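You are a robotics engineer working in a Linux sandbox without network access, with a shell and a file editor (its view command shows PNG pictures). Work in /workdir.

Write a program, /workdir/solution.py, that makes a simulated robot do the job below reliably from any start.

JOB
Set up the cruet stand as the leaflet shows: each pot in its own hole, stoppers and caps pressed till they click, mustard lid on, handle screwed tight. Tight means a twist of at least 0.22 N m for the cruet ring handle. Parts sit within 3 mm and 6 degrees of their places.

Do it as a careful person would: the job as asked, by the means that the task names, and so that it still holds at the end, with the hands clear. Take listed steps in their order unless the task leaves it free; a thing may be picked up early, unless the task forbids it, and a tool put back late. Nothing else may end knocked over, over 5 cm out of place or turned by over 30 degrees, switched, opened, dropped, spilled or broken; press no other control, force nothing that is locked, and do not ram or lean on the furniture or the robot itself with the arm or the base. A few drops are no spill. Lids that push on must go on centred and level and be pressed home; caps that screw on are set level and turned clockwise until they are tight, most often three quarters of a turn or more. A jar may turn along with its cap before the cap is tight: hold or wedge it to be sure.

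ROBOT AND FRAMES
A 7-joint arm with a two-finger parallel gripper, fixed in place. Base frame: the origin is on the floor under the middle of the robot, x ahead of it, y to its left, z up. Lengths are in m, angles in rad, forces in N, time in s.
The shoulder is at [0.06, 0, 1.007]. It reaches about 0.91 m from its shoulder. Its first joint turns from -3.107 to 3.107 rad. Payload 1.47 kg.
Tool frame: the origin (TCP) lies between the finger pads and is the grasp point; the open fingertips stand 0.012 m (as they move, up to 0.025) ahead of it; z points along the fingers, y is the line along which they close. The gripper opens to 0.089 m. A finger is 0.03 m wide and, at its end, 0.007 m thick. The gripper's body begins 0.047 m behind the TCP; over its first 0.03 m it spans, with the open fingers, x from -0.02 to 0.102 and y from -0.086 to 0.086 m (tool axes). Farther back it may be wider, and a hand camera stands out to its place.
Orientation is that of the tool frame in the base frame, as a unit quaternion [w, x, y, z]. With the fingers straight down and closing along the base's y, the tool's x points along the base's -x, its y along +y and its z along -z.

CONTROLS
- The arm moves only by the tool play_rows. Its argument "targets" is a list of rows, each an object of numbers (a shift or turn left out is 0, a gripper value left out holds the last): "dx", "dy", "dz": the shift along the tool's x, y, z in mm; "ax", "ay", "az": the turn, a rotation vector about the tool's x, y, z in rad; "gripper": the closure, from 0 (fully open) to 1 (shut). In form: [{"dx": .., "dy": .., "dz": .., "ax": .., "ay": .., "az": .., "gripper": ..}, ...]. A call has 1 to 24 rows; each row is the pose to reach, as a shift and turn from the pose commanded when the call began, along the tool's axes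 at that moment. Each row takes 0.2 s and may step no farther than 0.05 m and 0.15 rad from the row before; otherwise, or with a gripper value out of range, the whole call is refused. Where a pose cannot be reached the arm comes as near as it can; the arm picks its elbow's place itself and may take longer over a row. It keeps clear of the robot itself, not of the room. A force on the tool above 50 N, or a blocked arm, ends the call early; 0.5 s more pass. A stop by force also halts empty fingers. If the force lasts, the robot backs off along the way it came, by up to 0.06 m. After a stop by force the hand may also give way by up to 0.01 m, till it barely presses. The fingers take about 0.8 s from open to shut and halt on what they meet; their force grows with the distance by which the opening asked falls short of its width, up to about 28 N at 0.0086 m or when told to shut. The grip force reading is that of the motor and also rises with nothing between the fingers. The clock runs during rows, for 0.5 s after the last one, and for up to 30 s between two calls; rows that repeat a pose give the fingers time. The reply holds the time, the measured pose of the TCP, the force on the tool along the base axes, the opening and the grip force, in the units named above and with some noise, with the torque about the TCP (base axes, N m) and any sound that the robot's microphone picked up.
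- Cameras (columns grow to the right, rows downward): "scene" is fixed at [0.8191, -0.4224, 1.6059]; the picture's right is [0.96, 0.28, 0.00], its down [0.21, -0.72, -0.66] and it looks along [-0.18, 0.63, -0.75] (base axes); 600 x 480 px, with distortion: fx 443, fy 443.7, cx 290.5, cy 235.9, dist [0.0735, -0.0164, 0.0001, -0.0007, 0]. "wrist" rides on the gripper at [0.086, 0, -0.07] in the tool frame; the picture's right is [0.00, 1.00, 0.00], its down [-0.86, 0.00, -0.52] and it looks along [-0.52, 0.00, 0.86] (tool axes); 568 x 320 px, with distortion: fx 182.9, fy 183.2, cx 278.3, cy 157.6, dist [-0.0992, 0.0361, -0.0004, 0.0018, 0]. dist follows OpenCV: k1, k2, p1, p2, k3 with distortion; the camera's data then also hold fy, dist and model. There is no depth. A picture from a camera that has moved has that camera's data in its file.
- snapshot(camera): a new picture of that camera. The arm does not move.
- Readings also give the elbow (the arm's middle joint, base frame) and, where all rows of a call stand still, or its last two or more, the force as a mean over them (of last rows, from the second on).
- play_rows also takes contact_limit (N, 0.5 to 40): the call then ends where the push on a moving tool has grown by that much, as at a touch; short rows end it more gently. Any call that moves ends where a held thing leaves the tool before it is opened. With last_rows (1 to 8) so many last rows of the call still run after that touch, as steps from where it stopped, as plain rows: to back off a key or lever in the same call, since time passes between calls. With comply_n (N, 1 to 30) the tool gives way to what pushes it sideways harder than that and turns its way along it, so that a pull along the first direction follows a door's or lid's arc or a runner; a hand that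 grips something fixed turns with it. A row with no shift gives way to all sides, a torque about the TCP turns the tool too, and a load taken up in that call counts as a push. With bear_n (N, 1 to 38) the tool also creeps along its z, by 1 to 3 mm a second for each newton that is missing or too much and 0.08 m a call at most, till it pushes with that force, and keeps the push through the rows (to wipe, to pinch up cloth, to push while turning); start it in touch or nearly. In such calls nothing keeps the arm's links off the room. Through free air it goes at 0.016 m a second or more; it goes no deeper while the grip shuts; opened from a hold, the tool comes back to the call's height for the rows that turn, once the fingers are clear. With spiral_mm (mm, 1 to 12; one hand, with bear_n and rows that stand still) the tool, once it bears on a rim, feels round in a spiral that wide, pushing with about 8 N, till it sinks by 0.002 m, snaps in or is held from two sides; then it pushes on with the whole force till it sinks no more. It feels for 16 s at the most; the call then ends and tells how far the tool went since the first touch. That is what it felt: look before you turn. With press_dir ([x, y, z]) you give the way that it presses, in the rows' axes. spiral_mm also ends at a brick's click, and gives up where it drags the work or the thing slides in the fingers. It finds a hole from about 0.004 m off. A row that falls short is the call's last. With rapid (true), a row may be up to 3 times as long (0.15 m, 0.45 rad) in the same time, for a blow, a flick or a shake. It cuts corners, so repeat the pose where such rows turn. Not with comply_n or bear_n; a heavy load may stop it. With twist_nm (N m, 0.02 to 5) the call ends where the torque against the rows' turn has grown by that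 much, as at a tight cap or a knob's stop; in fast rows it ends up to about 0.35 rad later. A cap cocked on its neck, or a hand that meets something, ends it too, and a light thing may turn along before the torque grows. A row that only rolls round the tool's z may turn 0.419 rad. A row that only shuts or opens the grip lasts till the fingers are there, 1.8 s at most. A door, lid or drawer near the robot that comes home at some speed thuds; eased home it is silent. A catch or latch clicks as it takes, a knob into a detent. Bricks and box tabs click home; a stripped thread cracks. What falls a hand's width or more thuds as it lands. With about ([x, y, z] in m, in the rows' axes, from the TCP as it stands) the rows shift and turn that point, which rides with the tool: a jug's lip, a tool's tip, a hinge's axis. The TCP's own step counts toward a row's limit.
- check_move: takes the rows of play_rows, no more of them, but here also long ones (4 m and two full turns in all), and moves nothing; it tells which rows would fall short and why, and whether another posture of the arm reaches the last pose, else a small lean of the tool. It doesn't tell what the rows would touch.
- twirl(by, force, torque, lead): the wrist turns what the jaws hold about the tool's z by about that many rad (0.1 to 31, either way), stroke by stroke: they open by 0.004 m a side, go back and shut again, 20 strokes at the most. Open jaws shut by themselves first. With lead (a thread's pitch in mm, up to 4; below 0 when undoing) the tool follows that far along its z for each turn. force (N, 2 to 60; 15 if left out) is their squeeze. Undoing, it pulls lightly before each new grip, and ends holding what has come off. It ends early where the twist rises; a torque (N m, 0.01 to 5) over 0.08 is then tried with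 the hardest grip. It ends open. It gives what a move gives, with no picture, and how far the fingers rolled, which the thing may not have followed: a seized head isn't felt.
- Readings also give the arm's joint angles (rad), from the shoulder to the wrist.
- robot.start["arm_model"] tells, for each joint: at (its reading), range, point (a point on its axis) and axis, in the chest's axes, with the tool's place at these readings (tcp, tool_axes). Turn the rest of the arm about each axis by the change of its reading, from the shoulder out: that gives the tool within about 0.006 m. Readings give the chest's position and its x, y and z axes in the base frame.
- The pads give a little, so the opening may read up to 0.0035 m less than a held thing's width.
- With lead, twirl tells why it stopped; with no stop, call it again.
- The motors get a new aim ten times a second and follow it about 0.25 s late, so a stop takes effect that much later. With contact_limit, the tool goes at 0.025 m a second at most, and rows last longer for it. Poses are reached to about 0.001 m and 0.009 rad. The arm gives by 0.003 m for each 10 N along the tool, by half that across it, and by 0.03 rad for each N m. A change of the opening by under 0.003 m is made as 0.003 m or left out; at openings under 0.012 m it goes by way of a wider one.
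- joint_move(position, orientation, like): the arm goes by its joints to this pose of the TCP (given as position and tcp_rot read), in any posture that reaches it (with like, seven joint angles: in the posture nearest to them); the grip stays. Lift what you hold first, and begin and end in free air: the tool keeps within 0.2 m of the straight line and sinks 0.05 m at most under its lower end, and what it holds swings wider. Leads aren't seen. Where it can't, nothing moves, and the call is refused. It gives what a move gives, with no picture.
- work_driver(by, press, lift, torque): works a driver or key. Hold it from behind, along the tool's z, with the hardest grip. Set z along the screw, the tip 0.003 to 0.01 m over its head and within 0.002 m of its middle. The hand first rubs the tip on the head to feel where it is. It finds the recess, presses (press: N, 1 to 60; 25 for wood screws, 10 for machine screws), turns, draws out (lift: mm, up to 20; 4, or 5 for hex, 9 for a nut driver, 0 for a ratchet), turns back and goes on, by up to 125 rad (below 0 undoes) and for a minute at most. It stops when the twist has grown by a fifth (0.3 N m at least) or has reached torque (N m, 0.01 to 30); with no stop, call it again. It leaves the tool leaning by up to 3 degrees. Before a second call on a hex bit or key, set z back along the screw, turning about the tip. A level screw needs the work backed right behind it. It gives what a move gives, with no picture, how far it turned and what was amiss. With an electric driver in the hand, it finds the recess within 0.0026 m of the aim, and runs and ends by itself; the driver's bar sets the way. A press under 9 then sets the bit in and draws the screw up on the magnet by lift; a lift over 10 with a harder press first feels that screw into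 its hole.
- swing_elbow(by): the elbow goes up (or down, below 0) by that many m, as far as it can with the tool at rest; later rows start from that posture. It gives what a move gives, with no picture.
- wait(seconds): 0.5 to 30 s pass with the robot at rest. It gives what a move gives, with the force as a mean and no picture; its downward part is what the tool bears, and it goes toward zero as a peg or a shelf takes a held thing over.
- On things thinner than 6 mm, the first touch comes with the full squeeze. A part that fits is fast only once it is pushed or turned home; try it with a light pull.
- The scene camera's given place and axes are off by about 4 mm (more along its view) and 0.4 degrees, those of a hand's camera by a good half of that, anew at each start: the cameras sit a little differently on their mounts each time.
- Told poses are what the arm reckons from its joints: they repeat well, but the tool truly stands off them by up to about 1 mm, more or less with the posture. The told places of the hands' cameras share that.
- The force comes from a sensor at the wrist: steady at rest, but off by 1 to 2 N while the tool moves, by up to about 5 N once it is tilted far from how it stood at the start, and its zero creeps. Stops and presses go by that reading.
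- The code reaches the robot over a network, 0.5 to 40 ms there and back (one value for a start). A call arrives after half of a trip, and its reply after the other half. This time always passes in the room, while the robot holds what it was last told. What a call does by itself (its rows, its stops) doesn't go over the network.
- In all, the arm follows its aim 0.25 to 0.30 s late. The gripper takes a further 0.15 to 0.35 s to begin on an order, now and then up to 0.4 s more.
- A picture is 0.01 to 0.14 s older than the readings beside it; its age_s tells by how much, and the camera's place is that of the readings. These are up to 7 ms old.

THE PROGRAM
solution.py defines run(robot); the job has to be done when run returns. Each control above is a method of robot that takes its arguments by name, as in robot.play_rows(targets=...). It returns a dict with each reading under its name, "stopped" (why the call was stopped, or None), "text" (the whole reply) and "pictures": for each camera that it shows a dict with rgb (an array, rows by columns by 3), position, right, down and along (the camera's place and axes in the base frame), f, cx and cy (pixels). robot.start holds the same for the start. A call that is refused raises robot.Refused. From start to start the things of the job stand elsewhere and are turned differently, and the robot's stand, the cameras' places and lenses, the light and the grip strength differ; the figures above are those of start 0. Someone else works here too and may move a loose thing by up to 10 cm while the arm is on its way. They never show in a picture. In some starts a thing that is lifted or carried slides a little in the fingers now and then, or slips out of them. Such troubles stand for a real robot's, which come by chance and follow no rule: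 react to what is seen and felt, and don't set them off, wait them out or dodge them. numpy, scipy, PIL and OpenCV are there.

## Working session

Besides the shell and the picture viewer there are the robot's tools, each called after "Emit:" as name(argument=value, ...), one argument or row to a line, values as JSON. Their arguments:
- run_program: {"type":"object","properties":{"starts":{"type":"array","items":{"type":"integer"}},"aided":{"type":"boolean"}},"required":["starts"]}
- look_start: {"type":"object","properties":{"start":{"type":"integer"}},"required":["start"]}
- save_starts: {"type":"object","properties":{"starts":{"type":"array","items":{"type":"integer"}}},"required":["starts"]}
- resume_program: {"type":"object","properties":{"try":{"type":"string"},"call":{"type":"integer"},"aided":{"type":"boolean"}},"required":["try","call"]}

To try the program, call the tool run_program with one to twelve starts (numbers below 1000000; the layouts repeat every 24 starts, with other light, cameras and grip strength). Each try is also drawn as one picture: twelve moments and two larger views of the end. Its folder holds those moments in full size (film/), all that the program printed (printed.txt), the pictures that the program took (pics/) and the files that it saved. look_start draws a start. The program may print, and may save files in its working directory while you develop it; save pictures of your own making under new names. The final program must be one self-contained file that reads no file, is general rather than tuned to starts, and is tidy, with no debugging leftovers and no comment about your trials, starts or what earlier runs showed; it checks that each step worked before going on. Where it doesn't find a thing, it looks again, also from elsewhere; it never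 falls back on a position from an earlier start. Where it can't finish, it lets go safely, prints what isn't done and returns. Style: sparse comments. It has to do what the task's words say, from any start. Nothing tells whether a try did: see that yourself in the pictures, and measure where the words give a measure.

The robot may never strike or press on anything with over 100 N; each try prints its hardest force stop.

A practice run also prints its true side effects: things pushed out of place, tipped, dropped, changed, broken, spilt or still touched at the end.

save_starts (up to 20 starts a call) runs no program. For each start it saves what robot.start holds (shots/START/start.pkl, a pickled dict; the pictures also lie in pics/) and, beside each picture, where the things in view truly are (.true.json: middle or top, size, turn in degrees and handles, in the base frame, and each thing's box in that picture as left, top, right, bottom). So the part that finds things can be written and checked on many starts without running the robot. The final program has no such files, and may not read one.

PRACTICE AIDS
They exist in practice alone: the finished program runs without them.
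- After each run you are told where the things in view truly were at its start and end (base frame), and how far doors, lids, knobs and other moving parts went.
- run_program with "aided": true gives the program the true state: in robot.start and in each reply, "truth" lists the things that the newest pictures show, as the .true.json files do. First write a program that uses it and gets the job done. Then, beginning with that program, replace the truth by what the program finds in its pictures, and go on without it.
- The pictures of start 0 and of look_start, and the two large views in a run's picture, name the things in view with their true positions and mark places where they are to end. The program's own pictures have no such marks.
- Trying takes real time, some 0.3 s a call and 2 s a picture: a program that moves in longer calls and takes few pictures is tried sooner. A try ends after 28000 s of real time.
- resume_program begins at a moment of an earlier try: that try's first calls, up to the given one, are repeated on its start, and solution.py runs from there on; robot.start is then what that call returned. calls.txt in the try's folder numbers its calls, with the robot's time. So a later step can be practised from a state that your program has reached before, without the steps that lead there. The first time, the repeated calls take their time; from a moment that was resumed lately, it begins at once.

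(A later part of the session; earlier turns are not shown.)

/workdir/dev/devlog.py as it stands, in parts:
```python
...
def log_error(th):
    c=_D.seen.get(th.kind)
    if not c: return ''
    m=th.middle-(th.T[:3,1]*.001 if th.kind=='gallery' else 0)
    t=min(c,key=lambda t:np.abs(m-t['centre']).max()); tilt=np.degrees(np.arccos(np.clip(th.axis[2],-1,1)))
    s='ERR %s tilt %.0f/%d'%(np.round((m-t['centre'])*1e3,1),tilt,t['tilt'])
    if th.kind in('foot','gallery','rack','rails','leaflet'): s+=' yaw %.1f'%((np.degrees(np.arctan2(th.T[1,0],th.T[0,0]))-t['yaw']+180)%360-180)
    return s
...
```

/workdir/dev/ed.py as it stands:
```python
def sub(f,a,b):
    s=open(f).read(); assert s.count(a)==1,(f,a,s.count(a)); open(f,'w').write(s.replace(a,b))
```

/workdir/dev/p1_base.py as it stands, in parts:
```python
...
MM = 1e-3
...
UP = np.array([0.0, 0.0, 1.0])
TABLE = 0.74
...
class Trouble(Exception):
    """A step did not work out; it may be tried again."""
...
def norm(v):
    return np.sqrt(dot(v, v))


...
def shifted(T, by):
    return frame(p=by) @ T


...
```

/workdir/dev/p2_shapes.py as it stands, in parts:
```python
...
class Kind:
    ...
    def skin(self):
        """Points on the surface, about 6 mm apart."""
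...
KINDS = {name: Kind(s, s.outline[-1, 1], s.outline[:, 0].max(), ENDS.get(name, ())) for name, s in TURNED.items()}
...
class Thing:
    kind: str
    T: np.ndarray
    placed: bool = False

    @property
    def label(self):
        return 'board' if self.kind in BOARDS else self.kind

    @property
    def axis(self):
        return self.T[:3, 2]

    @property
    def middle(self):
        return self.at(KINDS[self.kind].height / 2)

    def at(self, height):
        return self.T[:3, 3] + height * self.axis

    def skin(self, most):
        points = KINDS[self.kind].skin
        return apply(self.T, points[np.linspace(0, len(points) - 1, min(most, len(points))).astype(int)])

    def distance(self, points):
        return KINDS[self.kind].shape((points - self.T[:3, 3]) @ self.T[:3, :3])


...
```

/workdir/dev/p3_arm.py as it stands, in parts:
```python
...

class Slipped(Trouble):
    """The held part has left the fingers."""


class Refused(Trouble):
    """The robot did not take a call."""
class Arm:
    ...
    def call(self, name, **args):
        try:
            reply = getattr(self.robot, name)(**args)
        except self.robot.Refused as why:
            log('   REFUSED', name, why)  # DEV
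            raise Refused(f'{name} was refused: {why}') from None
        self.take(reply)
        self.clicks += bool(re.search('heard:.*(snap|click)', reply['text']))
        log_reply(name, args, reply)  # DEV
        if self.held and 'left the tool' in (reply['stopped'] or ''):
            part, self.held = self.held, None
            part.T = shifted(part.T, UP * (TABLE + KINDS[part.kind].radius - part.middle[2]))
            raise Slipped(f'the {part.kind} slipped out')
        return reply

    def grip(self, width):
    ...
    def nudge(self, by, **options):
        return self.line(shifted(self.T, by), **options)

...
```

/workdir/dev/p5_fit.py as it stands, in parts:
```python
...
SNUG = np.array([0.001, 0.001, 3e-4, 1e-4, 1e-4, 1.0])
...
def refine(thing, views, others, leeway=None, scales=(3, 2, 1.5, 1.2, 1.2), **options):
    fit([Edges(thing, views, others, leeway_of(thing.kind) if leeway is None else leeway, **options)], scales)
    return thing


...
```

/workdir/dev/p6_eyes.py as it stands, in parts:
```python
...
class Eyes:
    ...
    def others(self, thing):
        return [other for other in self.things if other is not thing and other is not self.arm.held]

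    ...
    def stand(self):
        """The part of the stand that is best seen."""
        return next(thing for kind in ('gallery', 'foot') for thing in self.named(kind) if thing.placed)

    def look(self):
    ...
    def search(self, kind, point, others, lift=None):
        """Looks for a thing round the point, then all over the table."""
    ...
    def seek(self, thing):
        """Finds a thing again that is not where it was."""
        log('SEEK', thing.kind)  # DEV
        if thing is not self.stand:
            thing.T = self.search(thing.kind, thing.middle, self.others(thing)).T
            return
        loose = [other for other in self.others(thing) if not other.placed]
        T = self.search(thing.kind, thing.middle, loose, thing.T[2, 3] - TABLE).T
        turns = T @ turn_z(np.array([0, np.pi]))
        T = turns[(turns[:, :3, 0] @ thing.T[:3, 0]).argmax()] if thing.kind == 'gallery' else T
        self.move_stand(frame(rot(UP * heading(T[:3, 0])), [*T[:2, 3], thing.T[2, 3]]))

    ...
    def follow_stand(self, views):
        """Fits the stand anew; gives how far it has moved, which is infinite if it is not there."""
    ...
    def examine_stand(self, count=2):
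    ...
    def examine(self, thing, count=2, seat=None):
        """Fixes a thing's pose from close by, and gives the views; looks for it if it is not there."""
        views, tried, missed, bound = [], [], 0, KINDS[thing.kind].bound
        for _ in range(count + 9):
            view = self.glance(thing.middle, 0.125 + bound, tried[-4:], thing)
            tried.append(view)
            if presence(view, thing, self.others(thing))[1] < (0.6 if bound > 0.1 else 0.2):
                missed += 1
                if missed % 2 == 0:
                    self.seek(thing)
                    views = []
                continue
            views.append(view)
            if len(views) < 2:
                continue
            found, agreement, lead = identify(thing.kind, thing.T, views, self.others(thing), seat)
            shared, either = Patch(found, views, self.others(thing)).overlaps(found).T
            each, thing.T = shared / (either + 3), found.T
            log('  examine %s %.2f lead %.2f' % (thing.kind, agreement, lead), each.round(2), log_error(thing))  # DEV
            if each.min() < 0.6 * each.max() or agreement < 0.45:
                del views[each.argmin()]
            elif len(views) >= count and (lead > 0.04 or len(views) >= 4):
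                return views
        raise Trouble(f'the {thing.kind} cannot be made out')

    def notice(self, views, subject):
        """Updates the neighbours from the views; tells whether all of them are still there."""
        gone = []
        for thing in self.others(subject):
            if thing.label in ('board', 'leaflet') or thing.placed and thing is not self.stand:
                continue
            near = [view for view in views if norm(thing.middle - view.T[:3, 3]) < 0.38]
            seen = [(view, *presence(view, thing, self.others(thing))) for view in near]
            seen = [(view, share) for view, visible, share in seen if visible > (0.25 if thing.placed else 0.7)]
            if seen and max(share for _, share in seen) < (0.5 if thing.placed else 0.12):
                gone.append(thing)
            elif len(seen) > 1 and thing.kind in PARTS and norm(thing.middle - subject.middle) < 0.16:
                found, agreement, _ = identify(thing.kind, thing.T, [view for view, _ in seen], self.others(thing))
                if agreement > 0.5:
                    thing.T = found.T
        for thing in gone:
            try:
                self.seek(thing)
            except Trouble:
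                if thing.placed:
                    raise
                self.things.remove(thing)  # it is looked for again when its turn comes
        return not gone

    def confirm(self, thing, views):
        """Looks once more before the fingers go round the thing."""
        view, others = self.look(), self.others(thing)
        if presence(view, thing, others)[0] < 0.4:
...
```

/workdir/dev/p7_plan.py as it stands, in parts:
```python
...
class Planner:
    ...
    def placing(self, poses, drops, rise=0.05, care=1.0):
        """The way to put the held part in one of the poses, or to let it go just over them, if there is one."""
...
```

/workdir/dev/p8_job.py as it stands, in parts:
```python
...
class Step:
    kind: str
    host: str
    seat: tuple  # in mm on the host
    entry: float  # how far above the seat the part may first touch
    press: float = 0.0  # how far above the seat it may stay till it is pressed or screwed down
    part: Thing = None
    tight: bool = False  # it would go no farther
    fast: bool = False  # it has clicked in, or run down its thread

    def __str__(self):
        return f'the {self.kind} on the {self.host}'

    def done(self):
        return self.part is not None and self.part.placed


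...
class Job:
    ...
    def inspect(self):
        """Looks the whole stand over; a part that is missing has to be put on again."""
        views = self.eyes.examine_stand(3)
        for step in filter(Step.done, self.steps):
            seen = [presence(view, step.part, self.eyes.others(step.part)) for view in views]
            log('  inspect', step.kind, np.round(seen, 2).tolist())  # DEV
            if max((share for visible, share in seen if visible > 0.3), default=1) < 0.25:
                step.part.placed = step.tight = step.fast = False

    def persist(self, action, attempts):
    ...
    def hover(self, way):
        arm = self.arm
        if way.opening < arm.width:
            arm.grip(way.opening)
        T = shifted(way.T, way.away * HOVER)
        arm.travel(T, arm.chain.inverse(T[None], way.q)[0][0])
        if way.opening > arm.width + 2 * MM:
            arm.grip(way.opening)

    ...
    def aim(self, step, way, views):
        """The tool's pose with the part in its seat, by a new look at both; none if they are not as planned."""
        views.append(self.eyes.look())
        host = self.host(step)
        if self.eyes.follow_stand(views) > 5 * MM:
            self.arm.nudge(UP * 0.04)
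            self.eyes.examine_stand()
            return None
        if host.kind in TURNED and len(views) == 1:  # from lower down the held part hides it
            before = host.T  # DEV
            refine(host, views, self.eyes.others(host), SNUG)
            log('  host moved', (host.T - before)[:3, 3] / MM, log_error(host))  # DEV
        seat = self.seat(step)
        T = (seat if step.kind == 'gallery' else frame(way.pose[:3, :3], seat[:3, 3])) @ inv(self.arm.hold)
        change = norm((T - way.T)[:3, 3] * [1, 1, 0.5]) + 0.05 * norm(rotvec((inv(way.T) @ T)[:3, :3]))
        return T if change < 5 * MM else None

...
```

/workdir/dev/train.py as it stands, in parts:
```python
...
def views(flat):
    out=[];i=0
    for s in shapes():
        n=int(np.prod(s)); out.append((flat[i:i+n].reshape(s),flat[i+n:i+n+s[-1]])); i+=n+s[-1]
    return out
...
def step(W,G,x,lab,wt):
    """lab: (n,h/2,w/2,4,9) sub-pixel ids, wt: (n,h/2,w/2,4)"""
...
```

```bash
cd /workdir; for f in runs/02[4-9]_start*/log.txt; do grep -B3 "slipped out" $f | grep "^    \. .*joint_move\|^    \. .*play_rows" | tail -2 | cut -c1-130 | sed "s|^|${f:5:12} |"; done; echo; awk '/========= the vinegar/,/========= the oil/' runs/029_start339/log.txt | grep -v "picture\|play_rows {'contact_limit': [56], 'n': 1" | cut -c1-170
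```

```text
024_start285     . 243 391.2 play_rows {'n': 1, 'to': [1.0]} [0.2484, 0.4367, 0.8096] [-0.2, 0.0, 0.3] 0.0328
024_start285     . 244 392.5 play_rows {'n': 5, 'to': [-0.1, 0.2, -50.0, 0.0, 0.0, 0.0]} [0.2487, 0.4369, 0.8506] [-0.4, -0.6, 0.3] 0.0 stopped
025_start274     . 118 188.8 joint_move {} [0.6214, 0.2865, 0.9257] [-0.2, 2.9, 2.5] 0.0 stopped: the held thing left the tool; the commanded p
025_start286     . 371 523.7 play_rows {'n': 1, 'to': [1.0]} [0.3983, 0.5843, 0.8164] [1.1, -0.3, -0.1] 0.0464
025_start286     . 372 525.4 play_rows {'n': 5, 'to': [8.8, 0.3, -49.2, -0.0, -0.0, -0.0]} [0.3986, 0.5838, 0.8664] [0.9, 0.0, 0.1] 0.0361 stop
026_start293     . 378 565.1 play_rows {'n': 1, 'to': [1.0]} [0.1144, 0.5302, 0.78] [-0.7, 0.6, 0.1] 0.0396
026_start293     . 379 566.8 play_rows {'n': 5, 'to': [-17.5, 0.5, -46.8, 0.0, 0.0, 0.0]} [0.1146, 0.5305, 0.8307] [-1.0, 0.4, 0.1] 0.0 stopped
026_start297     . 42 86.7 play_rows {'n': 1, 'to': [1.0]} [0.8063, 0.0549, 0.7802] [-0.3, -1.0, 2.8] 0.0392
026_start297     . 43 88.5 play_rows {'n': 5, 'to': [32.1, 1.7, -38.3, 0.0, -0.0, 0.0]} [0.8061, 0.0551, 0.8294] [-0.2, -0.5, 0.6] 0.0268 stopp
028_start308     . 469 651.2 play_rows {'contact_limit': 15, 'n': 2, 'to': [0.7, 0.3, -50.0, -0.0, -0.0, -0.0]} [0.6214, 0.3237, 0.9869] [0.6, 
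028_start308     . 470 652.9 joint_move {'offlike': np.float64(0.11)} [0.5067, 0.3766, 0.9448] [0.7, -0.7, -1.5] 0.0 stopped: the held thing le
028_start329     . 400 553.8 play_rows {'n': 1, 'to': [1.0]} [0.2225, 0.7073, 0.8229] [-0.7, 1.0, 0.5] 0.0468
028_start329     . 401 555.9 play_rows {'n': 5, 'to': [8.7, 0.1, -49.2, -0.0, -0.0, 0.0]} [0.2228, 0.7077, 0.8737] [-0.6, 0.9, 0.8] 0.0356 stop
029_start337     . 43 91.4 joint_move {'offlike': np.float64(1.43)} [0.6622, 0.113, 0.8705] [-0.8, 3.4, 0.9] 0.0 stopped: the held thing left t
029_start340     . 86 178.7 play_rows {'n': 1, 'to': [1.0]} [0.7323, 0.0861, 0.7938] [-0.1, -0.1, 0.0] 0.0258
029_start340     . 87 180.1 play_rows {'n': 5, 'to': [4.7, 0.1, -49.8, -0.0, 0.0, 0.0]} [0.7312, 0.0857, 0.8445] [-0.3, -0.2, 0.3] 0.0 stopped 
029_start347     . 133 214.1 joint_move {'offlike': np.float64(1.13)} [0.5601, 0.2446, 0.8946] [-1.5, 2.9, 0.3] 0.0177 stopped: the held thing 

========= the vinegar on the gallery
    . 343 486.7 joint_move {} [0.3726, 0.6171, 0.8808] [0.3, -0.4, 0.3] 0.0543
    . 345 490.5 joint_move {} [0.3723, 0.6209, 0.8578] [0.2, -0.3, 0.4] 0.0543
  examine vinegar 0.94 lead 0.40 [0.94 0.93] ERR [-0.1  0.6  0.5] tilt 90/90
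  off seat [-87.283 331.979 -55.538] tilt 90 False False
  plan vinegar direct 4.3 best 4.3 
  grasp lean 90 tilt 3 hold [-55.667  -0.     13.154] opening 67 away [ 0. -0.  1.] j7 0.3
    . 347 492.3 joint_move {} [0.3738, 0.6146, 0.8372] [0.5, -0.3, 0.5] 0.0543
    . 348 493.4 play_rows {'n': 1, 'to': [0.245]} [0.3738, 0.6146, 0.8372] [0.7, -0.4, 0.4] 0.0675
  confirm 0.91 0.93 shift 0.9
  confirmed ERR [-0.2  0.3  0.6] tilt 90/90
    . 350 494.5 play_rows {'n': 1, 'to': [-1.0, 0.6, 24.5, -0.003, 0.001, 0.0]} [0.3717, 0.6137, 0.8116] [0.3, -0.7, -0.1] 0.0675
    . 351 496.4 play_rows {'contact_limit': 5, 'n': 7, 'to': [1.0, -0.2, 32.9, 0.006, -0.004, 0.001]} [0.3718, 0.6162, 0.7795] [0.4, -0.2, 0.4] 0.0675
    . 355 500.5 play_rows {'n': 1, 'to': [1.0]} [0.3716, 0.6161, 0.7766] [0.1, -0.6, 0.6] 0.0465
  hold [-56.027   0.     13.088] lean 89.9
    . 356 502.1 play_rows {'n': 5, 'to': [0.1, -2.7, -49.9, 0.0, 0.0, 0.0]} [0.3716, 0.6157, 0.826] [0.4, -0.4, -1.5] 0.0465
  in hand firm 0.91 [-0.4  0.3  0.2] 0.2 slid 0.91 [-0.1  0.4 -0.1] -0.1 prior ERR [ 0.4  1.4 -0.1] tilt 90/90
  insert lean 90 tilt 90 hold [-56.437   0.104  13.06 ] opening 56 away [-0. -0.  1.] j7 -2.5
    . 358 503.3 joint_move {} [0.3714, 0.6153, 0.8956] [0.5, -0.6, -1.3] 0.0465
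    . 359 505.8 joint_move {} [0.4246, 0.4228, 0.8914] [0.6, -0.3, -1.4] 0.0465
    . 360 507.9 joint_move {} [0.4679, 0.2763, 1.0127] [0.4, -0.1, -1.6] 0.0465
    . 361 508.9 joint_move {} [0.4693, 0.2774, 0.8931] [0.4, -0.5, -1.6] 0.0465
  in hand firm 0.71 [-0.4  0.1 -0.3] 0.6 slid 0.71 [-0.3  0.1 -0.2] 0.2 prior ERR [-0.3  0.9  0.5] tilt 0/0
  stand gallery 0.78 0.79 shift 0.6 ERR [0.1 1.1 0.1] tilt 0/0 yaw -0.3
    . 363 510.9 play_rows {'contact_limit': 6, 'n': 2, 'to': [-32.4, -0.7, 0.1, 0.001, 0.014, -0.003]} [0.4683, 0.2762, 0.8603] [0.5, -0.4, -1.3] 0.0465
  in hand firm 0.77 [ 0.3 -0.1  0.2] -0.6 slid 0.77 [ 0.3 -0.   0.1] -0.7 prior ERR [0.6 0.7 0.2] tilt 0/1
  stand gallery 0.49 0.48 shift 0.3 ERR [0.1 1.3 0.1] tilt 0/0 yaw -0.2
    . 367 513.5 play_rows {'n': 2, 'to': [40.0, 0.3, 0.8, -0.0, -0.0, -0.0]} [0.4691, 0.2769, 0.9008] [0.2, -0.3, -2.0] 0.0465
    . 368 514.6 joint_move {} [0.4684, 0.2769, 0.9315] [0.2, -0.5, -1.7] 0.0465
    . 369 516.2 joint_move {} [0.5292, 0.2649, 0.9351] [0.1, -0.5, -1.9] 0.0465
  in hand firm 0.89 [ 0.5 -0.   0.1] -0.4 slid 0.89 [0.1 0.  0.8] -0.2 prior ERR [0.4 0.6 0.1] tilt 70/70
    . 371 520.1 joint_move {} [0.3347, 0.3806, 0.9657] [0.5, -0.4, -1.4] 0.0465
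  in hand firm 0.92 [-0.5  0.1 -0. ] 0.5 slid 0.92 [-0.2  0.2 -0.4] 0.3 prior ERR [-0.   1.1 -0. ] tilt 110/110
  stand gallery 0.95 0.95 shift 0.4 ERR [0.  1.3 0.1] tilt 0/0 yaw -0.4
  insert lean 90 tilt 90 hold [-56.474   0.066  12.985] opening 56 away [-0. -0.  1.] j7 -2.5
    . 373 522.6 joint_move {} [0.3665, 0.3368, 0.9304] [0.3, -0.4, -1.5] 0.0465
    . 374 524.7 joint_move {} [0.4688, 0.2772, 0.9622] [0.3, -0.5, -1.9] 0.0465
    . 375 525.6 joint_move {} [0.4688, 0.2771, 0.8923] [0.2, -0.6, -1.8] 0.0465
  in hand firm 0.74 [-0.4 -0.  -0.2] 0.8 slid 0.74 [-0.4  0.  -0.1] 0.3 prior ERR [-0.2  0.7  0.5] tilt 0/1
  stand gallery 0.75 0.75 shift 0.2 ERR [0.1 1.4 0.1] tilt 0/0 yaw -0.3
    . 377 527.5 play_rows {'contact_limit': 6, 'n': 2, 'to': [-31.5, 0.1, 0.1, -0.003, 0.015, -0.002]} [0.4689, 0.2777, 0.8612] [0.0, -0.2, -1.7] 0.0465
  in hand firm 0.80 [ 0.3 -0.1  0.1] -0.7 slid 0.80 [ 0.3 -0.   0.1] -0.8 prior ERR [0.1 1.  0.7] tilt 0/1
  stand gallery 0.49 0.51 shift 0.3 ERR [0.2 1.5 0.1] tilt 0/0 yaw -0.3
    . 381 530.2 play_rows {'n': 2, 'to': [40.0, 0.4, 0.8, -0.0, 0.0, -0.0]} [0.4683, 0.2775, 0.9004] [0.0, -0.3, -2.0] 0.0465
    . 382 531.4 joint_move {} [0.4678, 0.2772, 0.9309] [0.3, -0.6, -1.8] 0.0465
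    . 383 532.9 joint_move {} [0.5292, 0.2655, 0.9349] [0.1, -0.2, -1.7] 0.0465
  in hand firm 0.88 [ 0.9 -0.1  0.1] -0.3 slid 0.88 [0.6 0.  0.2] -0.2 prior ERR [ 0.6 -0.  -0.1] tilt 70/70
    . 385 536.9 joint_move {} [0.335, 0.3812, 0.9658] [0.5, -0.7, -1.5] 0.0465
  in hand firm 0.92 [-0.8  0.2 -0.1] 0.4 slid 0.92 [-0.6  0.3 -0.5] 0.1 prior ERR [ 0.4  1.8 -0.1] tilt 110/110
  stand gallery 0.96 0.96 shift 0.2 ERR [0.  1.3 0.1] tilt 0/0 yaw -0.4
  insert lean 90 tilt 90 hold [-56.497   0.088  12.841] opening 56 away [-0. -0.  1.] j7 -2.5
    . 387 539.3 joint_move {} [0.3668, 0.3372, 0.931] [0.2, -0.3, -1.6] 0.0465
    . 388 541.5 joint_move {} [0.4689, 0.2768, 0.9627] [0.2, -0.3, -1.8] 0.0465
    . 389 542.4 joint_move {} [0.4691, 0.2775, 0.8931] [-0.1, -0.5, -1.7] 0.0465
  in hand firm 0.73 [-0.3 -0.1 -0.1] 0.5 slid 0.74 [-0.3 -0.  -0.1] 0.1 prior ERR [-0.1  0.2  0.4] tilt 0/1
  stand gallery 0.74 0.74 shift 0.2 ERR [0.1 1.4 0.1] tilt 0/0 yaw -0.4
    . 391 544.4 play_rows {'contact_limit': 6, 'n': 2, 'to': [-32.4, -0.6, -0.1, -0.005, 0.011, 0.005]} [0.4688, 0.277, 0.8599] [0.5, -0.2, -1.6] 0.0465
  in hand firm 0.76 [ 0.3 -0.   0. ] -0.6 slid 0.77 [0.2 0.  0.1] -0.7 prior ERR [0.3 0.8 0.6] tilt 0/1
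  stand gallery 0.49 0.50 shift 0.4 ERR [-0.   1.7  0.1] tilt 0/0 yaw -0.3
    . 395 547.0 play_rows {'n': 2, 'to': [40.0, 0.3, 0.6, -0.0, -0.0, 0.0]} [0.4685, 0.277, 0.9015] [0.0, -0.4, -1.9] 0.0465
    . 396 548.2 joint_move {} [0.4671, 0.2774, 0.9317] [-0.1, -0.3, -1.8] 0.0465
    . 397 549.8 joint_move {} [0.5296, 0.2657, 0.9347] [0.4, -0.2, -1.5] 0.0465
  in hand firm 0.91 [0.4 0.  0.2] -0.3 slid 0.91 [0.2 0.1 1. ] -0.2 prior ERR [-0.   0.   0.8] tilt 70/70
    . 399 553.9 joint_move {} [0.335, 0.381, 0.9657] [0.4, -0.3, -1.4] 0.0465
  in hand firm 0.92 [-0.4  0.1  0. ] -0.1 slid 0.92 [-0.   0.2 -0.4] 0.0 prior ERR [ 0.4  1.2 -0. ] tilt 110/110
  stand gallery 0.96 0.96 shift 0.4 ERR [0.1 1.2 0.1] tilt 0/0 yaw -0.4
  insert lean 90 tilt 90 hold [-56.554   0.124  13.464] opening 68 away [-0. -0.  1.] j7 -2.4
    . 401 555.1 joint_move {} [0.3349, 0.381, 0.9953] [0.0, -0.3, -1.8] 0.0465
   REFUSED joint_move it found no way there; nothing moved
    . 402 556.8 play_rows {'n': 6, 'to': [15.1, 25.6, 34.5, 0.345, -0.141, -0.482]} [0.3551, 0.3648, 0.9581] [0.1, -0.4, -1.4] 0.0465
    . 403 558.6 play_rows {'n': 6, 'to': [-0.1, 38.0, 5.1, 0.358, 0.132, -0.533]} [0.3811, 0.3492, 0.9359] [0.0, -0.3, -1.4] 0.0465
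    . 404 560.3 play_rows {'n': 6, 'to': [-27.6, 28.8, -27.7, 0.172, 0.346, -0.604]} [0.4226, 0.3249, 0.927] [0.0, 0.0, -1.4] 0.0465
    . 405 562.3 play_rows {'n': 7, 'to': [-36.9, -8.7, -54.6, -0.086, 0.365, -0.681]} [0.471, 0.2789, 0.9226] [0.1, -0.3, -1.7] 0.0465
    . 406 563.4 joint_move {} [0.4709, 0.2793, 0.8931] [0.2, -0.3, -1.7] 0.0465
  in hand firm 0.69 [-0.1 -0.2 -0.2] 0.7 slid 0.70 [-0.4 -0.2 -0.1] 0.5 prior ERR [-0.   0.2  0.4] tilt 0/1
  stand gallery 0.70 0.69 shift 0.2 ERR [-0.   1.3  0.1] tilt 0/0 yaw -0.4
    . 408 565.4 play_rows {'contact_limit': 6, 'n': 2, 'to': [-32.5, 0.4, 0.5, 0.004, 0.007, 0.003]} [0.4709, 0.2802, 0.8606] [0.3, -0.3, -1.5] 0.0465
  in hand firm 0.82 [0.2 0.1 0.1] -0.5 slid 0.82 [0.1 0.2 0.1] -0.3 prior ERR [-0.2  0.7  0.6] tilt 0/0
  stand gallery 0.59 0.60 shift 0.6 ERR [-0.4  1.7  0.1] tilt 0/0 yaw -0.3
    . 412 568.1 play_rows {'n': 2, 'to': [40.0, 0.1, 0.2, -0.0, 0.0, -0.0]} [0.4703, 0.2804, 0.9005] [0.0, -0.2, -2.0] 0.0465
    . 413 570.9 joint_move {} [0.5411, 0.3168, 0.9638] [0.3, -0.1, -1.7] 0.0465
    . 414 571.7 joint_move {} [0.5407, 0.3171, 0.9352] [0.1, -0.1, -1.3] 0.0465
  in hand firm 0.78 [ 0.2 -0.2 -0.1] -0.1 slid 0.79 [-0.  -0.1  1. ] 0.0 prior ERR [0.4 0.4 0.1] tilt 70/70
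    . 416 575.5 joint_move {} [0.4012, 0.3624, 0.9888] [0.5, -0.3, -1.3] 0.0465
  in hand firm 0.88 [-0.3  0.2 -0.2] 0.5 slid 0.89 [-0.2  0.3 -0.5] 0.3 prior ERR [-0.1  0.9  0.2] tilt 130/130
  stand gallery 0.94 0.94 shift 0.2 ERR [-0.1  1.1  0.1] tilt 0/0 yaw -0.4
TROUBLE the vinegar on the gallery does not go in 
    . 418 579.1 play_rows {'contact_limit': 15, 'n': 2, 'to': [-32.1, 0.3, -38.3, -0.0, -0.0, -0.0]} [0.4028, 0.3634, 1.0388] [0.3, -0.1, -1.5] 0.0465
  set down lean 90 tilt 15 hold [-56.559   0.105  12.506] opening 68 away [-0.2 -0.1  1. ] j7 2.3
    . 419 581.6 joint_move {} [0.4397, 0.4754, 0.91] [0.5, -0.3, -1.4] 0.0465
    . 420 584.1 joint_move {} [0.4425, 0.5642, 0.8261] [0.5, 0.0, -1.3] 0.0465
    . 421 585.2 play_rows {'n': 2, 'to': [-0.4, 10.4, 36.7, -0.0, -0.001, 0.0]} [0.4414, 0.564, 0.7877] [0.2, -0.3, -1.2] 0.0465
    . 422 587.1 play_rows {'contact_limit': 3, 'n': 7, 'to': [0.1, 2.7, 12.5, -0.0, -0.001, 0.0]} [0.4424, 0.5645, 0.7764] [-0.1, -1.3, 1.3] 0.0465
    . 423 588.3 play_rows {'n': 1, 'to': [0.24]} [0.4424, 0.5644, 0.7753] [0.0, -0.2, 0.3] 0.0675
    . 424 589.8 play_rows {'n': 5, 'to': [0.2, 0.0, -60.0, -0.0, -0.0, 0.0]} [0.4284, 0.5576, 0.8322] [0.4, -0.2, 0.0] 0.0675
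    . 425 591.4 joint_move {} [0.4459, 0.5648, 0.8808] [0.2, -0.4, -0.1] 0.0675
    . 427 595.4 joint_move {} [0.4466, 0.5679, 0.8576] [0.4, -0.3, 0.0] 0.0675
  examine vinegar 0.95 lead 0.30 [0.94 0.95] ERR [0.7 0.5 0.1] tilt 90/90
  off seat [-20.538 276.543 -54.948] tilt 90 False False
  plan vinegar direct 2.6 best 2.6 
  grasp lean 60 tilt 30 hold [-49.816  -0.     42.488] opening 67 away [0. 0. 1.] j7 1.5
    . 429 596.7 play_rows {'n': 1, 'to': [0.245]} [0.4468, 0.5679, 0.8578] [0.2, -0.2, 0.2] 0.0675
    . 430 599.0 joint_move {} [0.4447, 0.5577, 0.8356] [0.2, -0.1, -0.1] 0.0675
  confirm 0.88 0.91 shift 1.0
  confirmed ERR [ 0.2  0.6 -0. ] tilt 90/90
    . 432 599.9 play_rows {'n': 1, 'to': [12.1, 0.9, 20.6, 0.006, -0.008, 0.01]} [0.4436, 0.5566, 0.8127] [0.3, -0.2, 0.2] 0.0675
    . 433 601.9 play_rows {'contact_limit': 5, 'n': 7, 'to': [17.4, 0.5, 30.3, -0.001, 0.001, 0.007]} [0.4417, 0.5562, 0.7775] [0.3, -0.2, 0.1] 0.0675
    . 437 606.0 play_rows {'n': 1, 'to': [1.0]} [0.4423, 0.5567, 0.7754] [-0.2, 0.0, -0.2] 0.0465
  hold [-49.56    0.     42.153] lean 59.8
    . 438 607.6 play_rows {'n': 5, 'to': [-25.4, 2.0, -43.0, 0.0, 0.0, -0.0]} [0.4418, 0.5561, 0.8248] [0.3, 0.1, -1.8] 0.0465
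  in hand firm 0.93 [ 1.   0.5 -0.1] -0.5 slid 0.92 [0.5 0.4 0.4] -0.4 prior ERR [0.7 1.3 0.5] tilt 90/90
  insert lean 59 tilt 59 hold [-48.296  -0.078  42.483] opening 68 away [-0. -0.  1.] j7 -2.6
    . 440 608.9 joint_move {} [0.4188, 0.5235, 0.8947] [0.2, -0.2, -1.4] 0.0465
    . 441 611.9 joint_move {} [0.4555, 0.4284, 0.9154] [0.1, -0.2, -1.5] 0.0465
    . 442 615.0 joint_move {} [0.4712, 0.2825, 0.9694] [0.3, -0.1, -1.4] 0.0465
    . 443 615.9 joint_move {} [0.4717, 0.2833, 0.8995] [0.2, -0.3, -1.3] 0.0465
  in hand firm 0.93 [-0.3  0.   0.2] 0.2 slid 0.93 [-0.1  0.  -0.3] 0.2 prior ERR [-0.2  0.6  0.6] tilt 0/1
  stand gallery 0.88 0.89 shift 0.4 ERR [-0.5  1.4  0.1] tilt 0/0 yaw -0.4
    . 445 617.9 play_rows {'contact_limit': 6, 'n': 2, 'to': [-26.8, -0.7, 17.3, -0.0, 0.001, -0.001]} [0.4701, 0.2827, 0.8675] [0.4, 0.1, -1.3] 0.0465
  in hand firm 0.95 [-0.  -0.  -0.4] 0.3 slid 0.95 [ 0.4  0.  -0.8] 0.1 prior ERR [-0.2  0.1 -0.1] tilt 0/1
  stand gallery 0.88 0.88 shift 0.1 ERR [-0.5  1.4  0.1] tilt 0/0 yaw -0.4
  hold [-48.844  -0.08   41.96 ] lean 59.7
    . 452 625.4 play_rows {'contact_limit': 5, 'comply_n': 2.5, 'n': 14, 'to': [-34.2, -0.6, 19.8, -0.0, 0.0, 0.0]} [0.4705, 0.283, 0.8254] [0.5, -0.5, 0.4] 0.0465 stoppe
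  lowered 5 0 left [ 0.426 -0.247 -0.008] [ 0.3 -0.5  1.9]
    . 453 626.7 play_rows {'n': 1, 'to': [0.24]} [0.4705, 0.283, 0.8253] [-0.1, -0.1, 0.2] 0.0681
    . 454 628.3 play_rows {'n': 5, 'to': [51.9, 0.1, -30.1, -0.0, -0.0, 0.0]} [0.4703, 0.2824, 0.8861] [-0.2, -0.2, -0.1] 0.0681
    . 455 629.4 joint_move {} [0.471, 0.2825, 0.9161] [0.4, 0.0, -0.3] 0.0681
    . 456 630.8 joint_move {} [0.4647, 0.2929, 0.9344] [0.3, 0.1, 0.2] 0.0681
    . 457 632.0 joint_move {'offlike': np.float64(0.12)} [0.4566, 0.2854, 0.9821] [0.2, -0.2, 0.1] 0.0681
    . 458 633.0 joint_move {'offlike': np.float64(0.12)} [0.4564, 0.2854, 0.9122] [0.1, -0.2, 0.2] 0.0681
    . 460 637.1 joint_move {} [0.462, 0.2883, 0.9128] [0.1, -0.3, 0.1] 0.0681
  examine vinegar 0.95 lead 0.24 [0.9  0.92] ERR [ 0.1  1.1 -0. ] tilt 0/0
  stand gallery 0.90 0.91 shift 0.8 ERR [0.8 1.2 0.1] tilt 0/0 yaw -0.1
  off seat [-0.233  0.744 -0.112] tilt 0 False False
========= the oil on the gallery
```

```bash
cd /workdir; awk '/========= the mustard/,/========= the pepper/' runs/029_start347/log.txt | grep -v "picture\|play_rows {'contact_limit': [56], 'n': 1\|joint_move {" | cut -c1-170
```

```text
========= the mustard on the gallery
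  examine mustard 0.98 lead 0.33 [0.95 0.95] ERR [ 0.3 -1.1  0.5] tilt 0/0
  off seat [ 132.249 -305.863  -13.538] tilt 0 False False
  plan mustard direct 1.1 best 1.1 
  grasp lean 0 tilt 0 hold [-0.     0.    62.989] opening 60 away [ 0. -0.  1.] j7 0.1
    . 104 173.3 play_rows {'n': 1, 'to': [0.324]} [0.5924, 0.0521, 0.8722] [-0.2, 0.0, 0.0] 0.0597
  confirm 0.00 0.00 shift 0.0
TROUBLE the mustard is not where it was 
    . 106 175.9 play_rows {'contact_limit': 15, 'n': 2, 'to': [-0.2, 0.2, -50.0, 0.0, 0.0, 0.0]} [0.592, 0.052, 0.9218] [-0.3, 0.0, -0.2] 0.0597
SEEK mustard
    . 111 181.7 play_rows {'n': 1, 'to': [0.0]} [0.5987, 0.0398, 0.8684] [-0.2, 0.1, 0.2] 0.0883
  find mustard [(array([0.618, 0.117, 0.775]), np.float64(0.96)), (array([0.618, 0.117, 0.775]), np.float64(0.97)), (array([0.618, 0.117, 0.775]), np.float64(0.97)), (arr
  examine mustard 0.96 lead 0.30 [0.9  0.97] ERR [ 0.1 -1.2  0.1] tilt 0/0
  off seat [ 158.099 -240.996  -13.95 ] tilt 0 False False
  plan mustard direct 1.1 best 1.1 
  grasp lean 0 tilt 0 hold [-0.     0.    62.989] opening 60 away [ 0. -0.  1.] j7 -0.8
    . 122 202.1 play_rows {'n': 1, 'to': [0.324]} [0.6119, 0.1102, 0.8436] [-0.3, 0.0, 0.0] 0.0597
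  confirm 0.96 0.96 shift 0.2
  confirmed ERR [ 0.3 -1.1  0.1] tilt 0/0
    . 125 204.2 play_rows {'n': 1, 'to': [-0.3, 0.3, 24.7, 0.0, -0.004, 0.0]} [0.6186, 0.1164, 0.8464] [-0.3, 0.2, 0.0] 0.0597
    . 126 206.1 play_rows {'contact_limit': 5, 'n': 7, 'to': [0.5, -0.6, 33.3, 0.0, 0.007, -0.002]} [0.6179, 0.1172, 0.8135] [-0.2, -0.1, 0.1] 0.0597
    . 130 210.2 play_rows {'n': 1, 'to': [1.0]} [0.6189, 0.1172, 0.8109] [-0.4, -0.1, 0.0] 0.0395
  hold [-0.49   0.    62.822] lean -0.1
    . 131 211.9 play_rows {'n': 5, 'to': [-0.1, -0.0, -50.0, 0.0, 0.0, 0.0]} [0.6188, 0.1173, 0.8611] [-0.4, 0.0, -0.9] 0.0395
  in hand firm 0.97 [-0.5  0.2  0.3] 0.1 slid 0.97 [-0.2  0.2  0.1] 0.0 prior ERR [ 0.4 -1.7  0.3] tilt 0/0
  insert lean 0 tilt 0 hold [-1.035  0.135 63.14 ] opening 60 away [ 0. -0.  1.] j7 -2.9
TROUBLE the mustard slipped out 
    . 134 215.4 play_rows {'n': 1, 'to': [0.666]} [0.5621, 0.239, 0.8932] [-0.3, 0.1, -0.1] 0.0296
    . 135 218.0 play_rows {'contact_limit': 15, 'n': 2, 'to': [-0.0, 0.0, -50.0, 0.0, 0.0, 0.0]} [0.5626, 0.2392, 0.9432] [-0.3, 0.1, 0.0] 0.0296
SEEK mustard
    . 140 225.0 play_rows {'n': 1, 'to': [0.0]} [0.5551, 0.2576, 0.8537] [-0.3, 0.1, -0.1] 0.0887
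  find mustard [(array([0.511, 0.246, 0.761]), np.float64(0.84)), (array([0.51 , 0.246, 0.761]), np.float64(0.82)), (array([0.548, 0.232, 0.777]), np.float64(0.13)), (arr
  examine mustard 0.91 lead 0.10 [0.9 0.9] ERR [ 1.1 -0.8  0.7] tilt 91/90
  off seat [  51.103 -111.566  -28.368] tilt 91 False False
  plan mustard direct 5.7 best 5.7 
  grasp lean -70 tilt 21 hold [55.226  0.    35.222] opening 49 away [ 0. -0.  1.] j7 0.1
    . 151 239.8 play_rows {'n': 1, 'to': [0.448]} [0.5183, 0.2394, 0.8301] [-0.4, 0.0, -0.1] 0.0488
  confirm 0.89 0.94 shift 2.1
  confirmed ERR [ 1.3 -1.2  0.5] tilt 90/90
    . 154 243.7 play_rows {'n': 1, 'to': [-8.7, 0.5, 23.6, -0.01, -0.0, 0.014]} [0.4787, 0.2303, 0.8098] [-0.3, -0.1, 0.0] 0.0488
    . 155 245.8 play_rows {'contact_limit': 5, 'n': 7, 'to': [-12.4, -0.3, 30.9, 0.004, 0.0, 0.002]} [0.4778, 0.2295, 0.7767] [-0.2, -0.5, 0.1] 0.0488
    . 159 250.5 play_rows {'n': 1, 'to': [1.0]} [0.4771, 0.2302, 0.7738] [-0.5, -0.2, 0.0] 0.0395
  hold [56.139  0.    34.473] lean -70.2
    . 160 252.0 play_rows {'n': 5, 'to': [17.1, -0.4, -47.0, -0.0, -0.0, 0.0]} [0.4767, 0.2308, 0.8239] [-0.3, 0.2, -0.9] 0.0395
  in hand firm 0.96 [-1.5  0.   0.6] -0.8 slid 0.95 [-1.1  0.   0.9] -0.5 prior ERR [ 2.4 -1.1  0.9] tilt 90/90
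  insert lean -71 tilt 71 hold [54.71   0.028 34.735] opening 60 away [-0. -0.  1.] j7 -0.4
  in hand firm 0.86 [ 1.3  0.1 -0.5] 0.8 slid 0.91 [-1.2  0.1 -1.5] 0.8 prior ERR [ 1.6 -1.4  0.3] tilt 0/1
  stand gallery 0.78 0.81 shift 1.0 ERR [ 1.6 -0.3  0.1] tilt 0/0 yaw -0.2
    . 167 260.4 play_rows {'contact_limit': 6, 'n': 2, 'to': [28.8, 0.3, 11.8, -0.0, 0.016, 0.002]} [0.4466, 0.3589, 0.8685] [-0.3, 0.4, -0.6] 0.0395
  in hand firm 0.90 [-0.2 -0.1 -0.1] -0.2 slid 0.90 [-0.7 -0.1 -0.3] -0.1 prior ERR [ 1.2 -1.5 -0.2] tilt 0/0
  stand gallery 0.28 0.30 shift 1.0 ERR [2.4 0.1 0.1] tilt 0/0 yaw -0.2
    . 171 263.1 play_rows {'n': 2, 'to': [-37.6, 0.0, -13.6, -0.0, -0.0, -0.0]} [0.4468, 0.3578, 0.9077] [-0.2, 0.4, -0.9] 0.0395
  in hand firm 0.77 [-0.2  0.1 -0. ] -0.4 slid 0.76 [-0.   0.1 -0.4] -0.1 prior ERR [-0.4 -0.8 -0.3] tilt 30/30
  in hand firm 0.86 [-0.5 -0.2  0.1] -0.2 slid 0.84 [-0.1 -0.2 -1.7] 0.4 prior ERR [ 1.5 -1.5  0.7] tilt 51/50
  stand gallery 0.93 0.94 shift 0.5 ERR [ 1.3 -0.5  0.1] tilt 0/0 yaw -0.1
  insert lean -71 tilt 71 hold [55.169 -0.045 34.165] opening 60 away [-0. -0.  1.] j7 -0.4
  in hand firm 0.87 [ 0.8  0.1 -0. ] 0.8 slid 0.92 [-1.8  0.1 -1. ] 0.8 prior ERR [ 1.2 -0.8 -0.2] tilt 0/1
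  stand gallery 0.79 0.82 shift 0.6 ERR [ 1.9 -0.4  0.1] tilt 0/0 yaw -0.1
    . 182 277.3 play_rows {'contact_limit': 6, 'n': 2, 'to': [28.7, -0.6, 11.7, -0.001, 0.015, 0.001]} [0.4475, 0.3576, 0.8689] [-0.5, 0.2, -0.6] 0.0395
  in hand firm 0.89 [-0.4 -0.1  0.1] -0.5 slid 0.90 [-0.8 -0.1 -0.3] -0.2 prior ERR [ 0.9 -1.4 -0.7] tilt 0/0
  stand gallery 0.26 0.27 shift 0.8 ERR [ 2.6 -0.1  0.1] tilt 0/0 yaw -0.1
    . 186 280.0 play_rows {'n': 2, 'to': [-37.7, -0.1, -13.4, -0.0, -0.0, -0.0]} [0.4473, 0.3579, 0.9084] [-0.4, 0.3, -0.9] 0.0395
  in hand firm 0.82 [ 0.1  0.1 -0.1] -0.1 slid 0.81 [ 0.2  0.1 -0.5] 0.4 prior ERR [ 0.4 -1.1 -0.5] tilt 31/30
  in hand firm 0.83 [-0.3 -0.1 -0.1] -0.2 slid 0.83 [-0.2 -0.2 -1.8] 0.5 prior ERR [ 1.3 -1.7  0.2] tilt 51/50
  stand gallery 0.94 0.94 shift 0.7 ERR [ 1.2 -0.6  0.1] tilt 0/0 yaw -0.1
  insert lean -71 tilt 71 hold [55.347 -0.018 34.067] opening 60 away [ 0. -0.  1.] j7 -0.3
  in hand firm 0.80 [0.8 0.1 0.3] 0.9 slid 0.85 [-1.7  0.1 -0.8] 0.8 prior ERR [ 1.  -0.9  0. ] tilt 0/1
  stand gallery 0.74 0.74 shift 0.7 ERR [ 1.7 -0.2  0.1] tilt 0/0 yaw -0.0
    . 197 294.5 play_rows {'contact_limit': 6, 'n': 2, 'to': [28.5, -0.2, 11.4, 0.0, 0.015, -0.004]} [0.4485, 0.3549, 0.8691] [-0.5, 0.4, -0.9] 0.0395
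  in hand firm 0.83 [-0.7 -0.1 -0.2] -0.5 slid 0.83 [-1.2 -0.1 -0.7] -0.1 prior ERR [ 1.3 -0.6 -0.8] tilt 0/1
  stand gallery 0.23 0.24 shift 1.2 ERR [2.6 0.6 0.1] tilt 0/0 yaw -0.0
    . 201 297.2 play_rows {'n': 2, 'to': [-37.6, 0.3, -13.5, 0.0, -0.0, -0.0]} [0.4479, 0.3552, 0.9081] [-0.6, 0.3, -0.8] 0.0395
  in hand firm 0.78 [-0.1  0.1 -0.1] -0.8 slid 0.77 [ 0.1  0.1 -0.6] 0.1 prior ERR [ 0.9 -0.4 -0.3] tilt 30/29
  in hand firm 0.88 [-0.  -0.1  0.1] 0.8 slid 0.88 [ 0.3 -0.1 -1.1] 1.1 prior ERR [ 0.7 -1.5 -0.1] tilt 51/50
  stand gallery 0.92 0.93 shift 0.5 ERR [ 1.3 -0.5  0.1] tilt 0/0 yaw 0.0
  insert lean -71 tilt 71 hold [55.341  0.008 34.242] opening 60 away [ 0. -0.  1.] j7 -0.3
  in hand firm 0.79 [ 0.7 -0.   0.1] 0.5 slid 0.85 [-2.3 -0.  -1.1] 0.5 prior ERR [ 1.3 -1.3 -0.1] tilt 0/2
  stand gallery 0.74 0.75 shift 0.9 ERR [ 2.  -0.1  0.1] tilt 0/0 yaw 0.1
    . 213 313.2 play_rows {'contact_limit': 6, 'n': 2, 'to': [32.3, -0.5, 12.5, 0.001, 0.005, -0.003]} [0.448, 0.3548, 0.8649] [-0.6, 0.4, -0.6] 0.0391
  in hand firm 0.80 [0.1 0.  0.3] 0.2 slid 0.86 [3.  0.1 1.1] 0.1 prior ERR [ 1.8 -1.4  3.1] tilt 0/2
  stand gallery 0.29 0.31 shift 0.7 ERR [2.7 0.3 0.1] tilt 0/0 yaw 0.1
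    . 217 315.8 play_rows {'n': 2, 'to': [-37.7, -0.2, -13.4, -0.0, 0.0, -0.0]} [0.4485, 0.3548, 0.905] [-0.5, 0.3, -0.7] 0.0391
  in hand firm 0.83 [-0.6  0.1 -0. ] -0.5 slid 0.82 [-0.5  0.1 -0.4] -0.0 prior ERR [ 0.7 -0.6 -1. ] tilt 30/29
  in hand firm 0.88 [ 0.1 -0.1  0. ] 0.4 slid 0.88 [ 0.3 -0.1 -0.6] 0.5 prior ERR [ 0.3 -2.3 -0.5] tilt 51/49
  stand gallery 0.92 0.93 shift 1.0 ERR [ 1.2 -0.6  0.1] tilt 0/0 yaw 0.1
TROUBLE the mustard on the gallery does not go in 
    . 224 327.8 play_rows {'contact_limit': 15, 'n': 2, 'to': [-17.2, -0.0, -46.9, -0.0, -0.0, -0.0]} [0.4939, 0.3841, 1.0317] [-0.7, 0.2, -0.5] 0.0391
  set down lean -70 tilt 20 hold [55.399  0.074 34.55 ] opening 60 away [-0.  0.  1.] j7 0.0
    . 227 332.2 play_rows {'n': 2, 'to': [-12.7, 0.4, 36.0, 0.003, 0.001, -0.003]} [0.549, 0.0784, 0.7937] [-0.7, 0.0, -0.7] 0.0391
    . 228 335.2 play_rows {'contact_limit': 3, 'n': 7, 'to': [-4.6, -0.9, 12.2, -0.0, 0.001, 0.002]} [0.5484, 0.0795, 0.7815] [-1.0, 0.0, 0.7] 0.0391 stopped in row 7: th
    . 229 337.5 play_rows {'n': 1, 'to': [0.323]} [0.5487, 0.0796, 0.7825] [-0.6, 0.1, 0.0] 0.0604
    . 230 339.0 play_rows {'n': 5, 'to': [20.6, 0.0, -56.3, -0.0, -0.0, 0.0]} [0.548, 0.0796, 0.8422] [-0.9, 0.1, -0.1] 0.0604
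  examine mustard 0.95 lead 0.13 [0.96 0.93] ERR [ 1.  -0.8  0. ] tilt 91/90
  off seat [ 125.352 -274.524  -21.054] tilt 91 False False
  plan mustard direct 4.2 best 4.2 
  grasp lean 70 tilt 21 hold [-55.226  -0.     32.722] opening 60 away [ 0.  -0.1  1. ] j7 2.7
    . 235 346.4 play_rows {'n': 1, 'to': [0.324]} [0.5942, 0.0824, 0.8363] [-0.7, 0.1, 0.0] 0.0604
  confirm 0.95 0.97 shift 0.8
  confirmed ERR [ 0.9 -0.6  0.1] tilt 90/90
    . 240 355.7 play_rows {'n': 1, 'to': [8.8, 0.4, 22.9, 0.006, 0.007, 0.01]} [0.551, 0.073, 0.8145] [-0.5, 0.0, -0.1] 0.0604
    . 241 357.7 play_rows {'contact_limit': 5, 'n': 7, 'to': [11.5, 0.2, 31.0, 0.0, -0.001, 0.0]} [0.5503, 0.0756, 0.7819] [-0.6, 0.1, 0.1] 0.0604
    . 245 361.8 play_rows {'n': 1, 'to': [1.0]} [0.5512, 0.0763, 0.7797] [-0.7, 0.2, 0.1] 0.0391
  hold [-54.514   0.     32.471] lean 70.0
    . 246 363.3 play_rows {'n': 5, 'to': [-17.2, 5.0, -46.7, -0.0, -0.0, 0.0]} [0.5506, 0.0765, 0.8294] [-0.8, 0.0, -0.8] 0.0391
  in hand firm 0.91 [0.1 0.  0.2] -0.2 slid 0.91 [0.1 0.  0.2] -0.2 prior ERR [ 0.1 -0.8  0.5] tilt 90/90
  insert lean 70 tilt 70 hold [-54.33   0.03  32.73] opening 60 away [-0.  0.  1.] j7 -0.0
   REFUSED joint_move it found no way there; nothing moved
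    . 248 365.7 play_rows {'n': 6, 'to': [-15.2, 29.8, 4.4, 0.076, -0.113, -0.617]} [0.5622, 0.1084, 0.8342] [-0.5, 0.6, -0.4] 0.0391
    . 249 367.4 play_rows {'n': 6, 'to': [-33.0, 27.0, -2.8, 0.102, -0.095, -0.62]} [0.5649, 0.1496, 0.8443] [-0.8, 0.2, -0.7] 0.0391
    . 250 369.4 play_rows {'n': 6, 'to': [-50.7, 9.6, -10.2, 0.136, -0.078, -0.604]} [0.5576, 0.1995, 0.8607] [-0.7, 0.2, -0.7] 0.0391
  in hand firm 0.95 [-0.1  0.  -0. ] -0.0 slid 0.95 [ 0.   0.  -0.2] 0.1 prior ERR [ 2.3 -1.5  1.2] tilt 0/1
  stand gallery 0.87 0.89 shift 1.2 ERR [ 2.3 -0.8  0.1] tilt 0/0 yaw 0.0
    . 254 374.9 play_rows {'contact_limit': 6, 'n': 2, 'to': [-29.4, 1.3, 11.4, 0.005, -0.002, -0.002]} [0.4533, 0.3484, 0.8665] [-0.8, 0.7, -0.8] 0.0391
  in hand firm 0.96 [ 0.2  0.  -0.5] 0.7 slid 0.96 [ 0.3  0.  -0.4] 0.3 prior ERR [ 2.5 -1.6  0.8] tilt 0/1
  stand gallery 0.92 0.92 shift 1.0 ERR [ 3.2 -0.9  0.1] tilt 0/0 yaw -0.0
  hold [-54.33    0.076  31.888] lean 70.5
    . 261 380.1 play_rows {'contact_limit': 5, 'comply_n': 2.5, 'n': 14, 'to': [-37.0, 0.0, 12.9, 0.0, 0.0, 0.0]} [0.4533, 0.3486, 0.8546] [-0.8, 0.6, -0.8] 0.0391 stoppe
  lowered 5 0 left [-0.596 -0.656 30.675] [-0.1  0.   0.2]
    . 262 382.9 play_rows {'contact_limit': 10, 'comply_n': 2.5, 'n': 11, 'to': [-30.8, 0.0, 10.9, -0.0, 0.0, 0.0]} [0.4536, 0.3484, 0.8238] [-0.7, 0.2, 2.1] 0.0391
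  lowered 10 0 left [-0.296 -0.856 -0.125] [ 0.  -0.4  3.1]
    . 263 383.6 play_rows {'n': 1, 'to': [1.1, 0.0, -0.1, 0.0, 0.0, 0.0]} [0.4536, 0.3484, 0.8238] [-0.3, 0.9, 0.2] 0.0391
    . 264 384.8 play_rows {'n': 1, 'to': [0.323]} [0.4536, 0.3484, 0.8237] [-0.7, 0.6, -0.1] 0.0604
    . 265 386.3 play_rows {'n': 5, 'to': [56.6, -0.1, -19.8, -0.0, 0.0, 0.0]} [0.4535, 0.3486, 0.883] [-0.5, 0.5, -0.5] 0.0604
  examine mustard 0.96 lead 0.42 [0.91 0.94] ERR [ 0.6 -1.7  0.1] tilt 0/0
  stand gallery 0.91 0.94 shift 1.3 ERR [ 2.3 -0.7  0.1] tilt 0/0 yaw -1.6
  off seat [ 0.758 -1.077  0.071] tilt 0 False False
========= the pepper on the gallery
```

```bash
cd /workdir/dev; export OPENBLAS_NUM_THREADS=1; (python3 mk3.py ../nets/n9.pkl 1 ../runs/028_* ../runs/029_start33* > /tmp/l1.txt 2>&1 &) ; (python3 mk3.py ../nets/n9.pkl 1 ../runs/029_start34* ../runs/029_start35* > /tmp/l2.txt 2>&1 &) ; python3 - <<'E'
from ed import sub
sub('p8_job.py',"""        views.append(self.eyes.look())
        host = self.host(step)
        if self.eyes.follow_stand(views) > 5 * MM:
            self.arm.nudge(UP * 0.04)
            self.eyes.examine_stand()
            return None
""","""        views.append(self.eyes.look())
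        host, before = self.host(step), self.eyes.stand.skin(20)
        if len(views) <= step.looks and self.eyes.follow_stand(views) > 5 * MM:
            self.arm.nudge(UP * 0.04)
            self.eyes.examine_stand()
            if norm(self.eyes.stand.skin(20) - before).max() < 4 * MM:
                step.looks = len(views) - 1
            return None
""")
sub('p8_job.py',"""            before = host.T  # DEV
            refine(host, views, self.eyes.others(host), SNUG)
            log('  host moved', (host.T - before)[:3, 3] / MM, log_error(host))  # DEV
""","""            was = host.T  # DEV
            refine(host, views, self.eyes.others(host), SNUG)
            log('  host moved', (host.T - was)[:3, 3] / MM, log_error(host))  # DEV
""")
sub('p8_job.py',"""    tight: bool = False  # it would""","""    looks: int = 2  # how many of the looks on the way down show the stand well
    tight: bool = False  # it would""")
sub('p8_job.py',"""        step.tight = step.fast = False
        plan""","""        step.looks, step.tight, step.fast = 2, False, False
        plan""")
sub('p8_job.py',"""        arm = self.arm
        for _ in range(4):
            way = self.planner.placing(self.seats""","""        arm = self.arm
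        for _ in range(5):
            way = self.planner.placing(self.seats""")
sub('p3_arm.py','''class Slipped(Trouble):
    """The held part has left the fingers."""


''','')
sub('p3_arm.py',"""            part, self.held = self.held, None
            part.T = shifted(part.T, UP * (TABLE + KINDS[part.kind].radius - part.middle[2]))
            raise Slipped(f'the {part.kind} slipped out')
        return reply
""","""            self.lose()
        return reply

    def lose(self):
        part, self.held = self.held, None
        part.T, part.lost = shifted(part.T, UP * (TABLE + KINDS[part.kind].radius - part.middle[2])), True
        raise Trouble(f'the {part.kind} slipped out')
""")
sub('p2_shapes.py',"""    placed: bool = False
""","""    placed: bool = False
    lost: bool = False
""")
sub('p6_eyes.py',"""            thing.T = self.search(thing.kind, thing.middle, self.others(thing)).T
""","""            thing.T, thing.lost = self.search(thing.kind, thing.middle, self.others(thing)).T, False
""")
sub('p6_eyes.py',"""        views, tried, missed, bound = [], [], 0, KINDS[thing.kind].bound
""","""        views, tried, missed, bound = [], [], 0, KINDS[thing.kind].bound
        for lost in [other for other in self.things if other.lost]:
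            self.recover(lost, lost is thing)
""")
sub('p6_eyes.py',"""        for thing in gone:
            try:
                self.seek(thing)
            except Trouble:
                if thing.placed:
                    raise
                self.things.remove(thing)  # it is looked for again when its turn comes
        return not gone
""","""        for thing in gone:
            self.recover(thing, thing.placed)
        return not gone

    def recover(self, thing, needed):
        try:
            self.seek(thing)
        except Trouble:
            if needed:
                raise
            self.things.remove(thing)  # it is looked for again when its turn comes
""")
E
grep -n "Slipped" *.py | head
```

```text
(no output)
```

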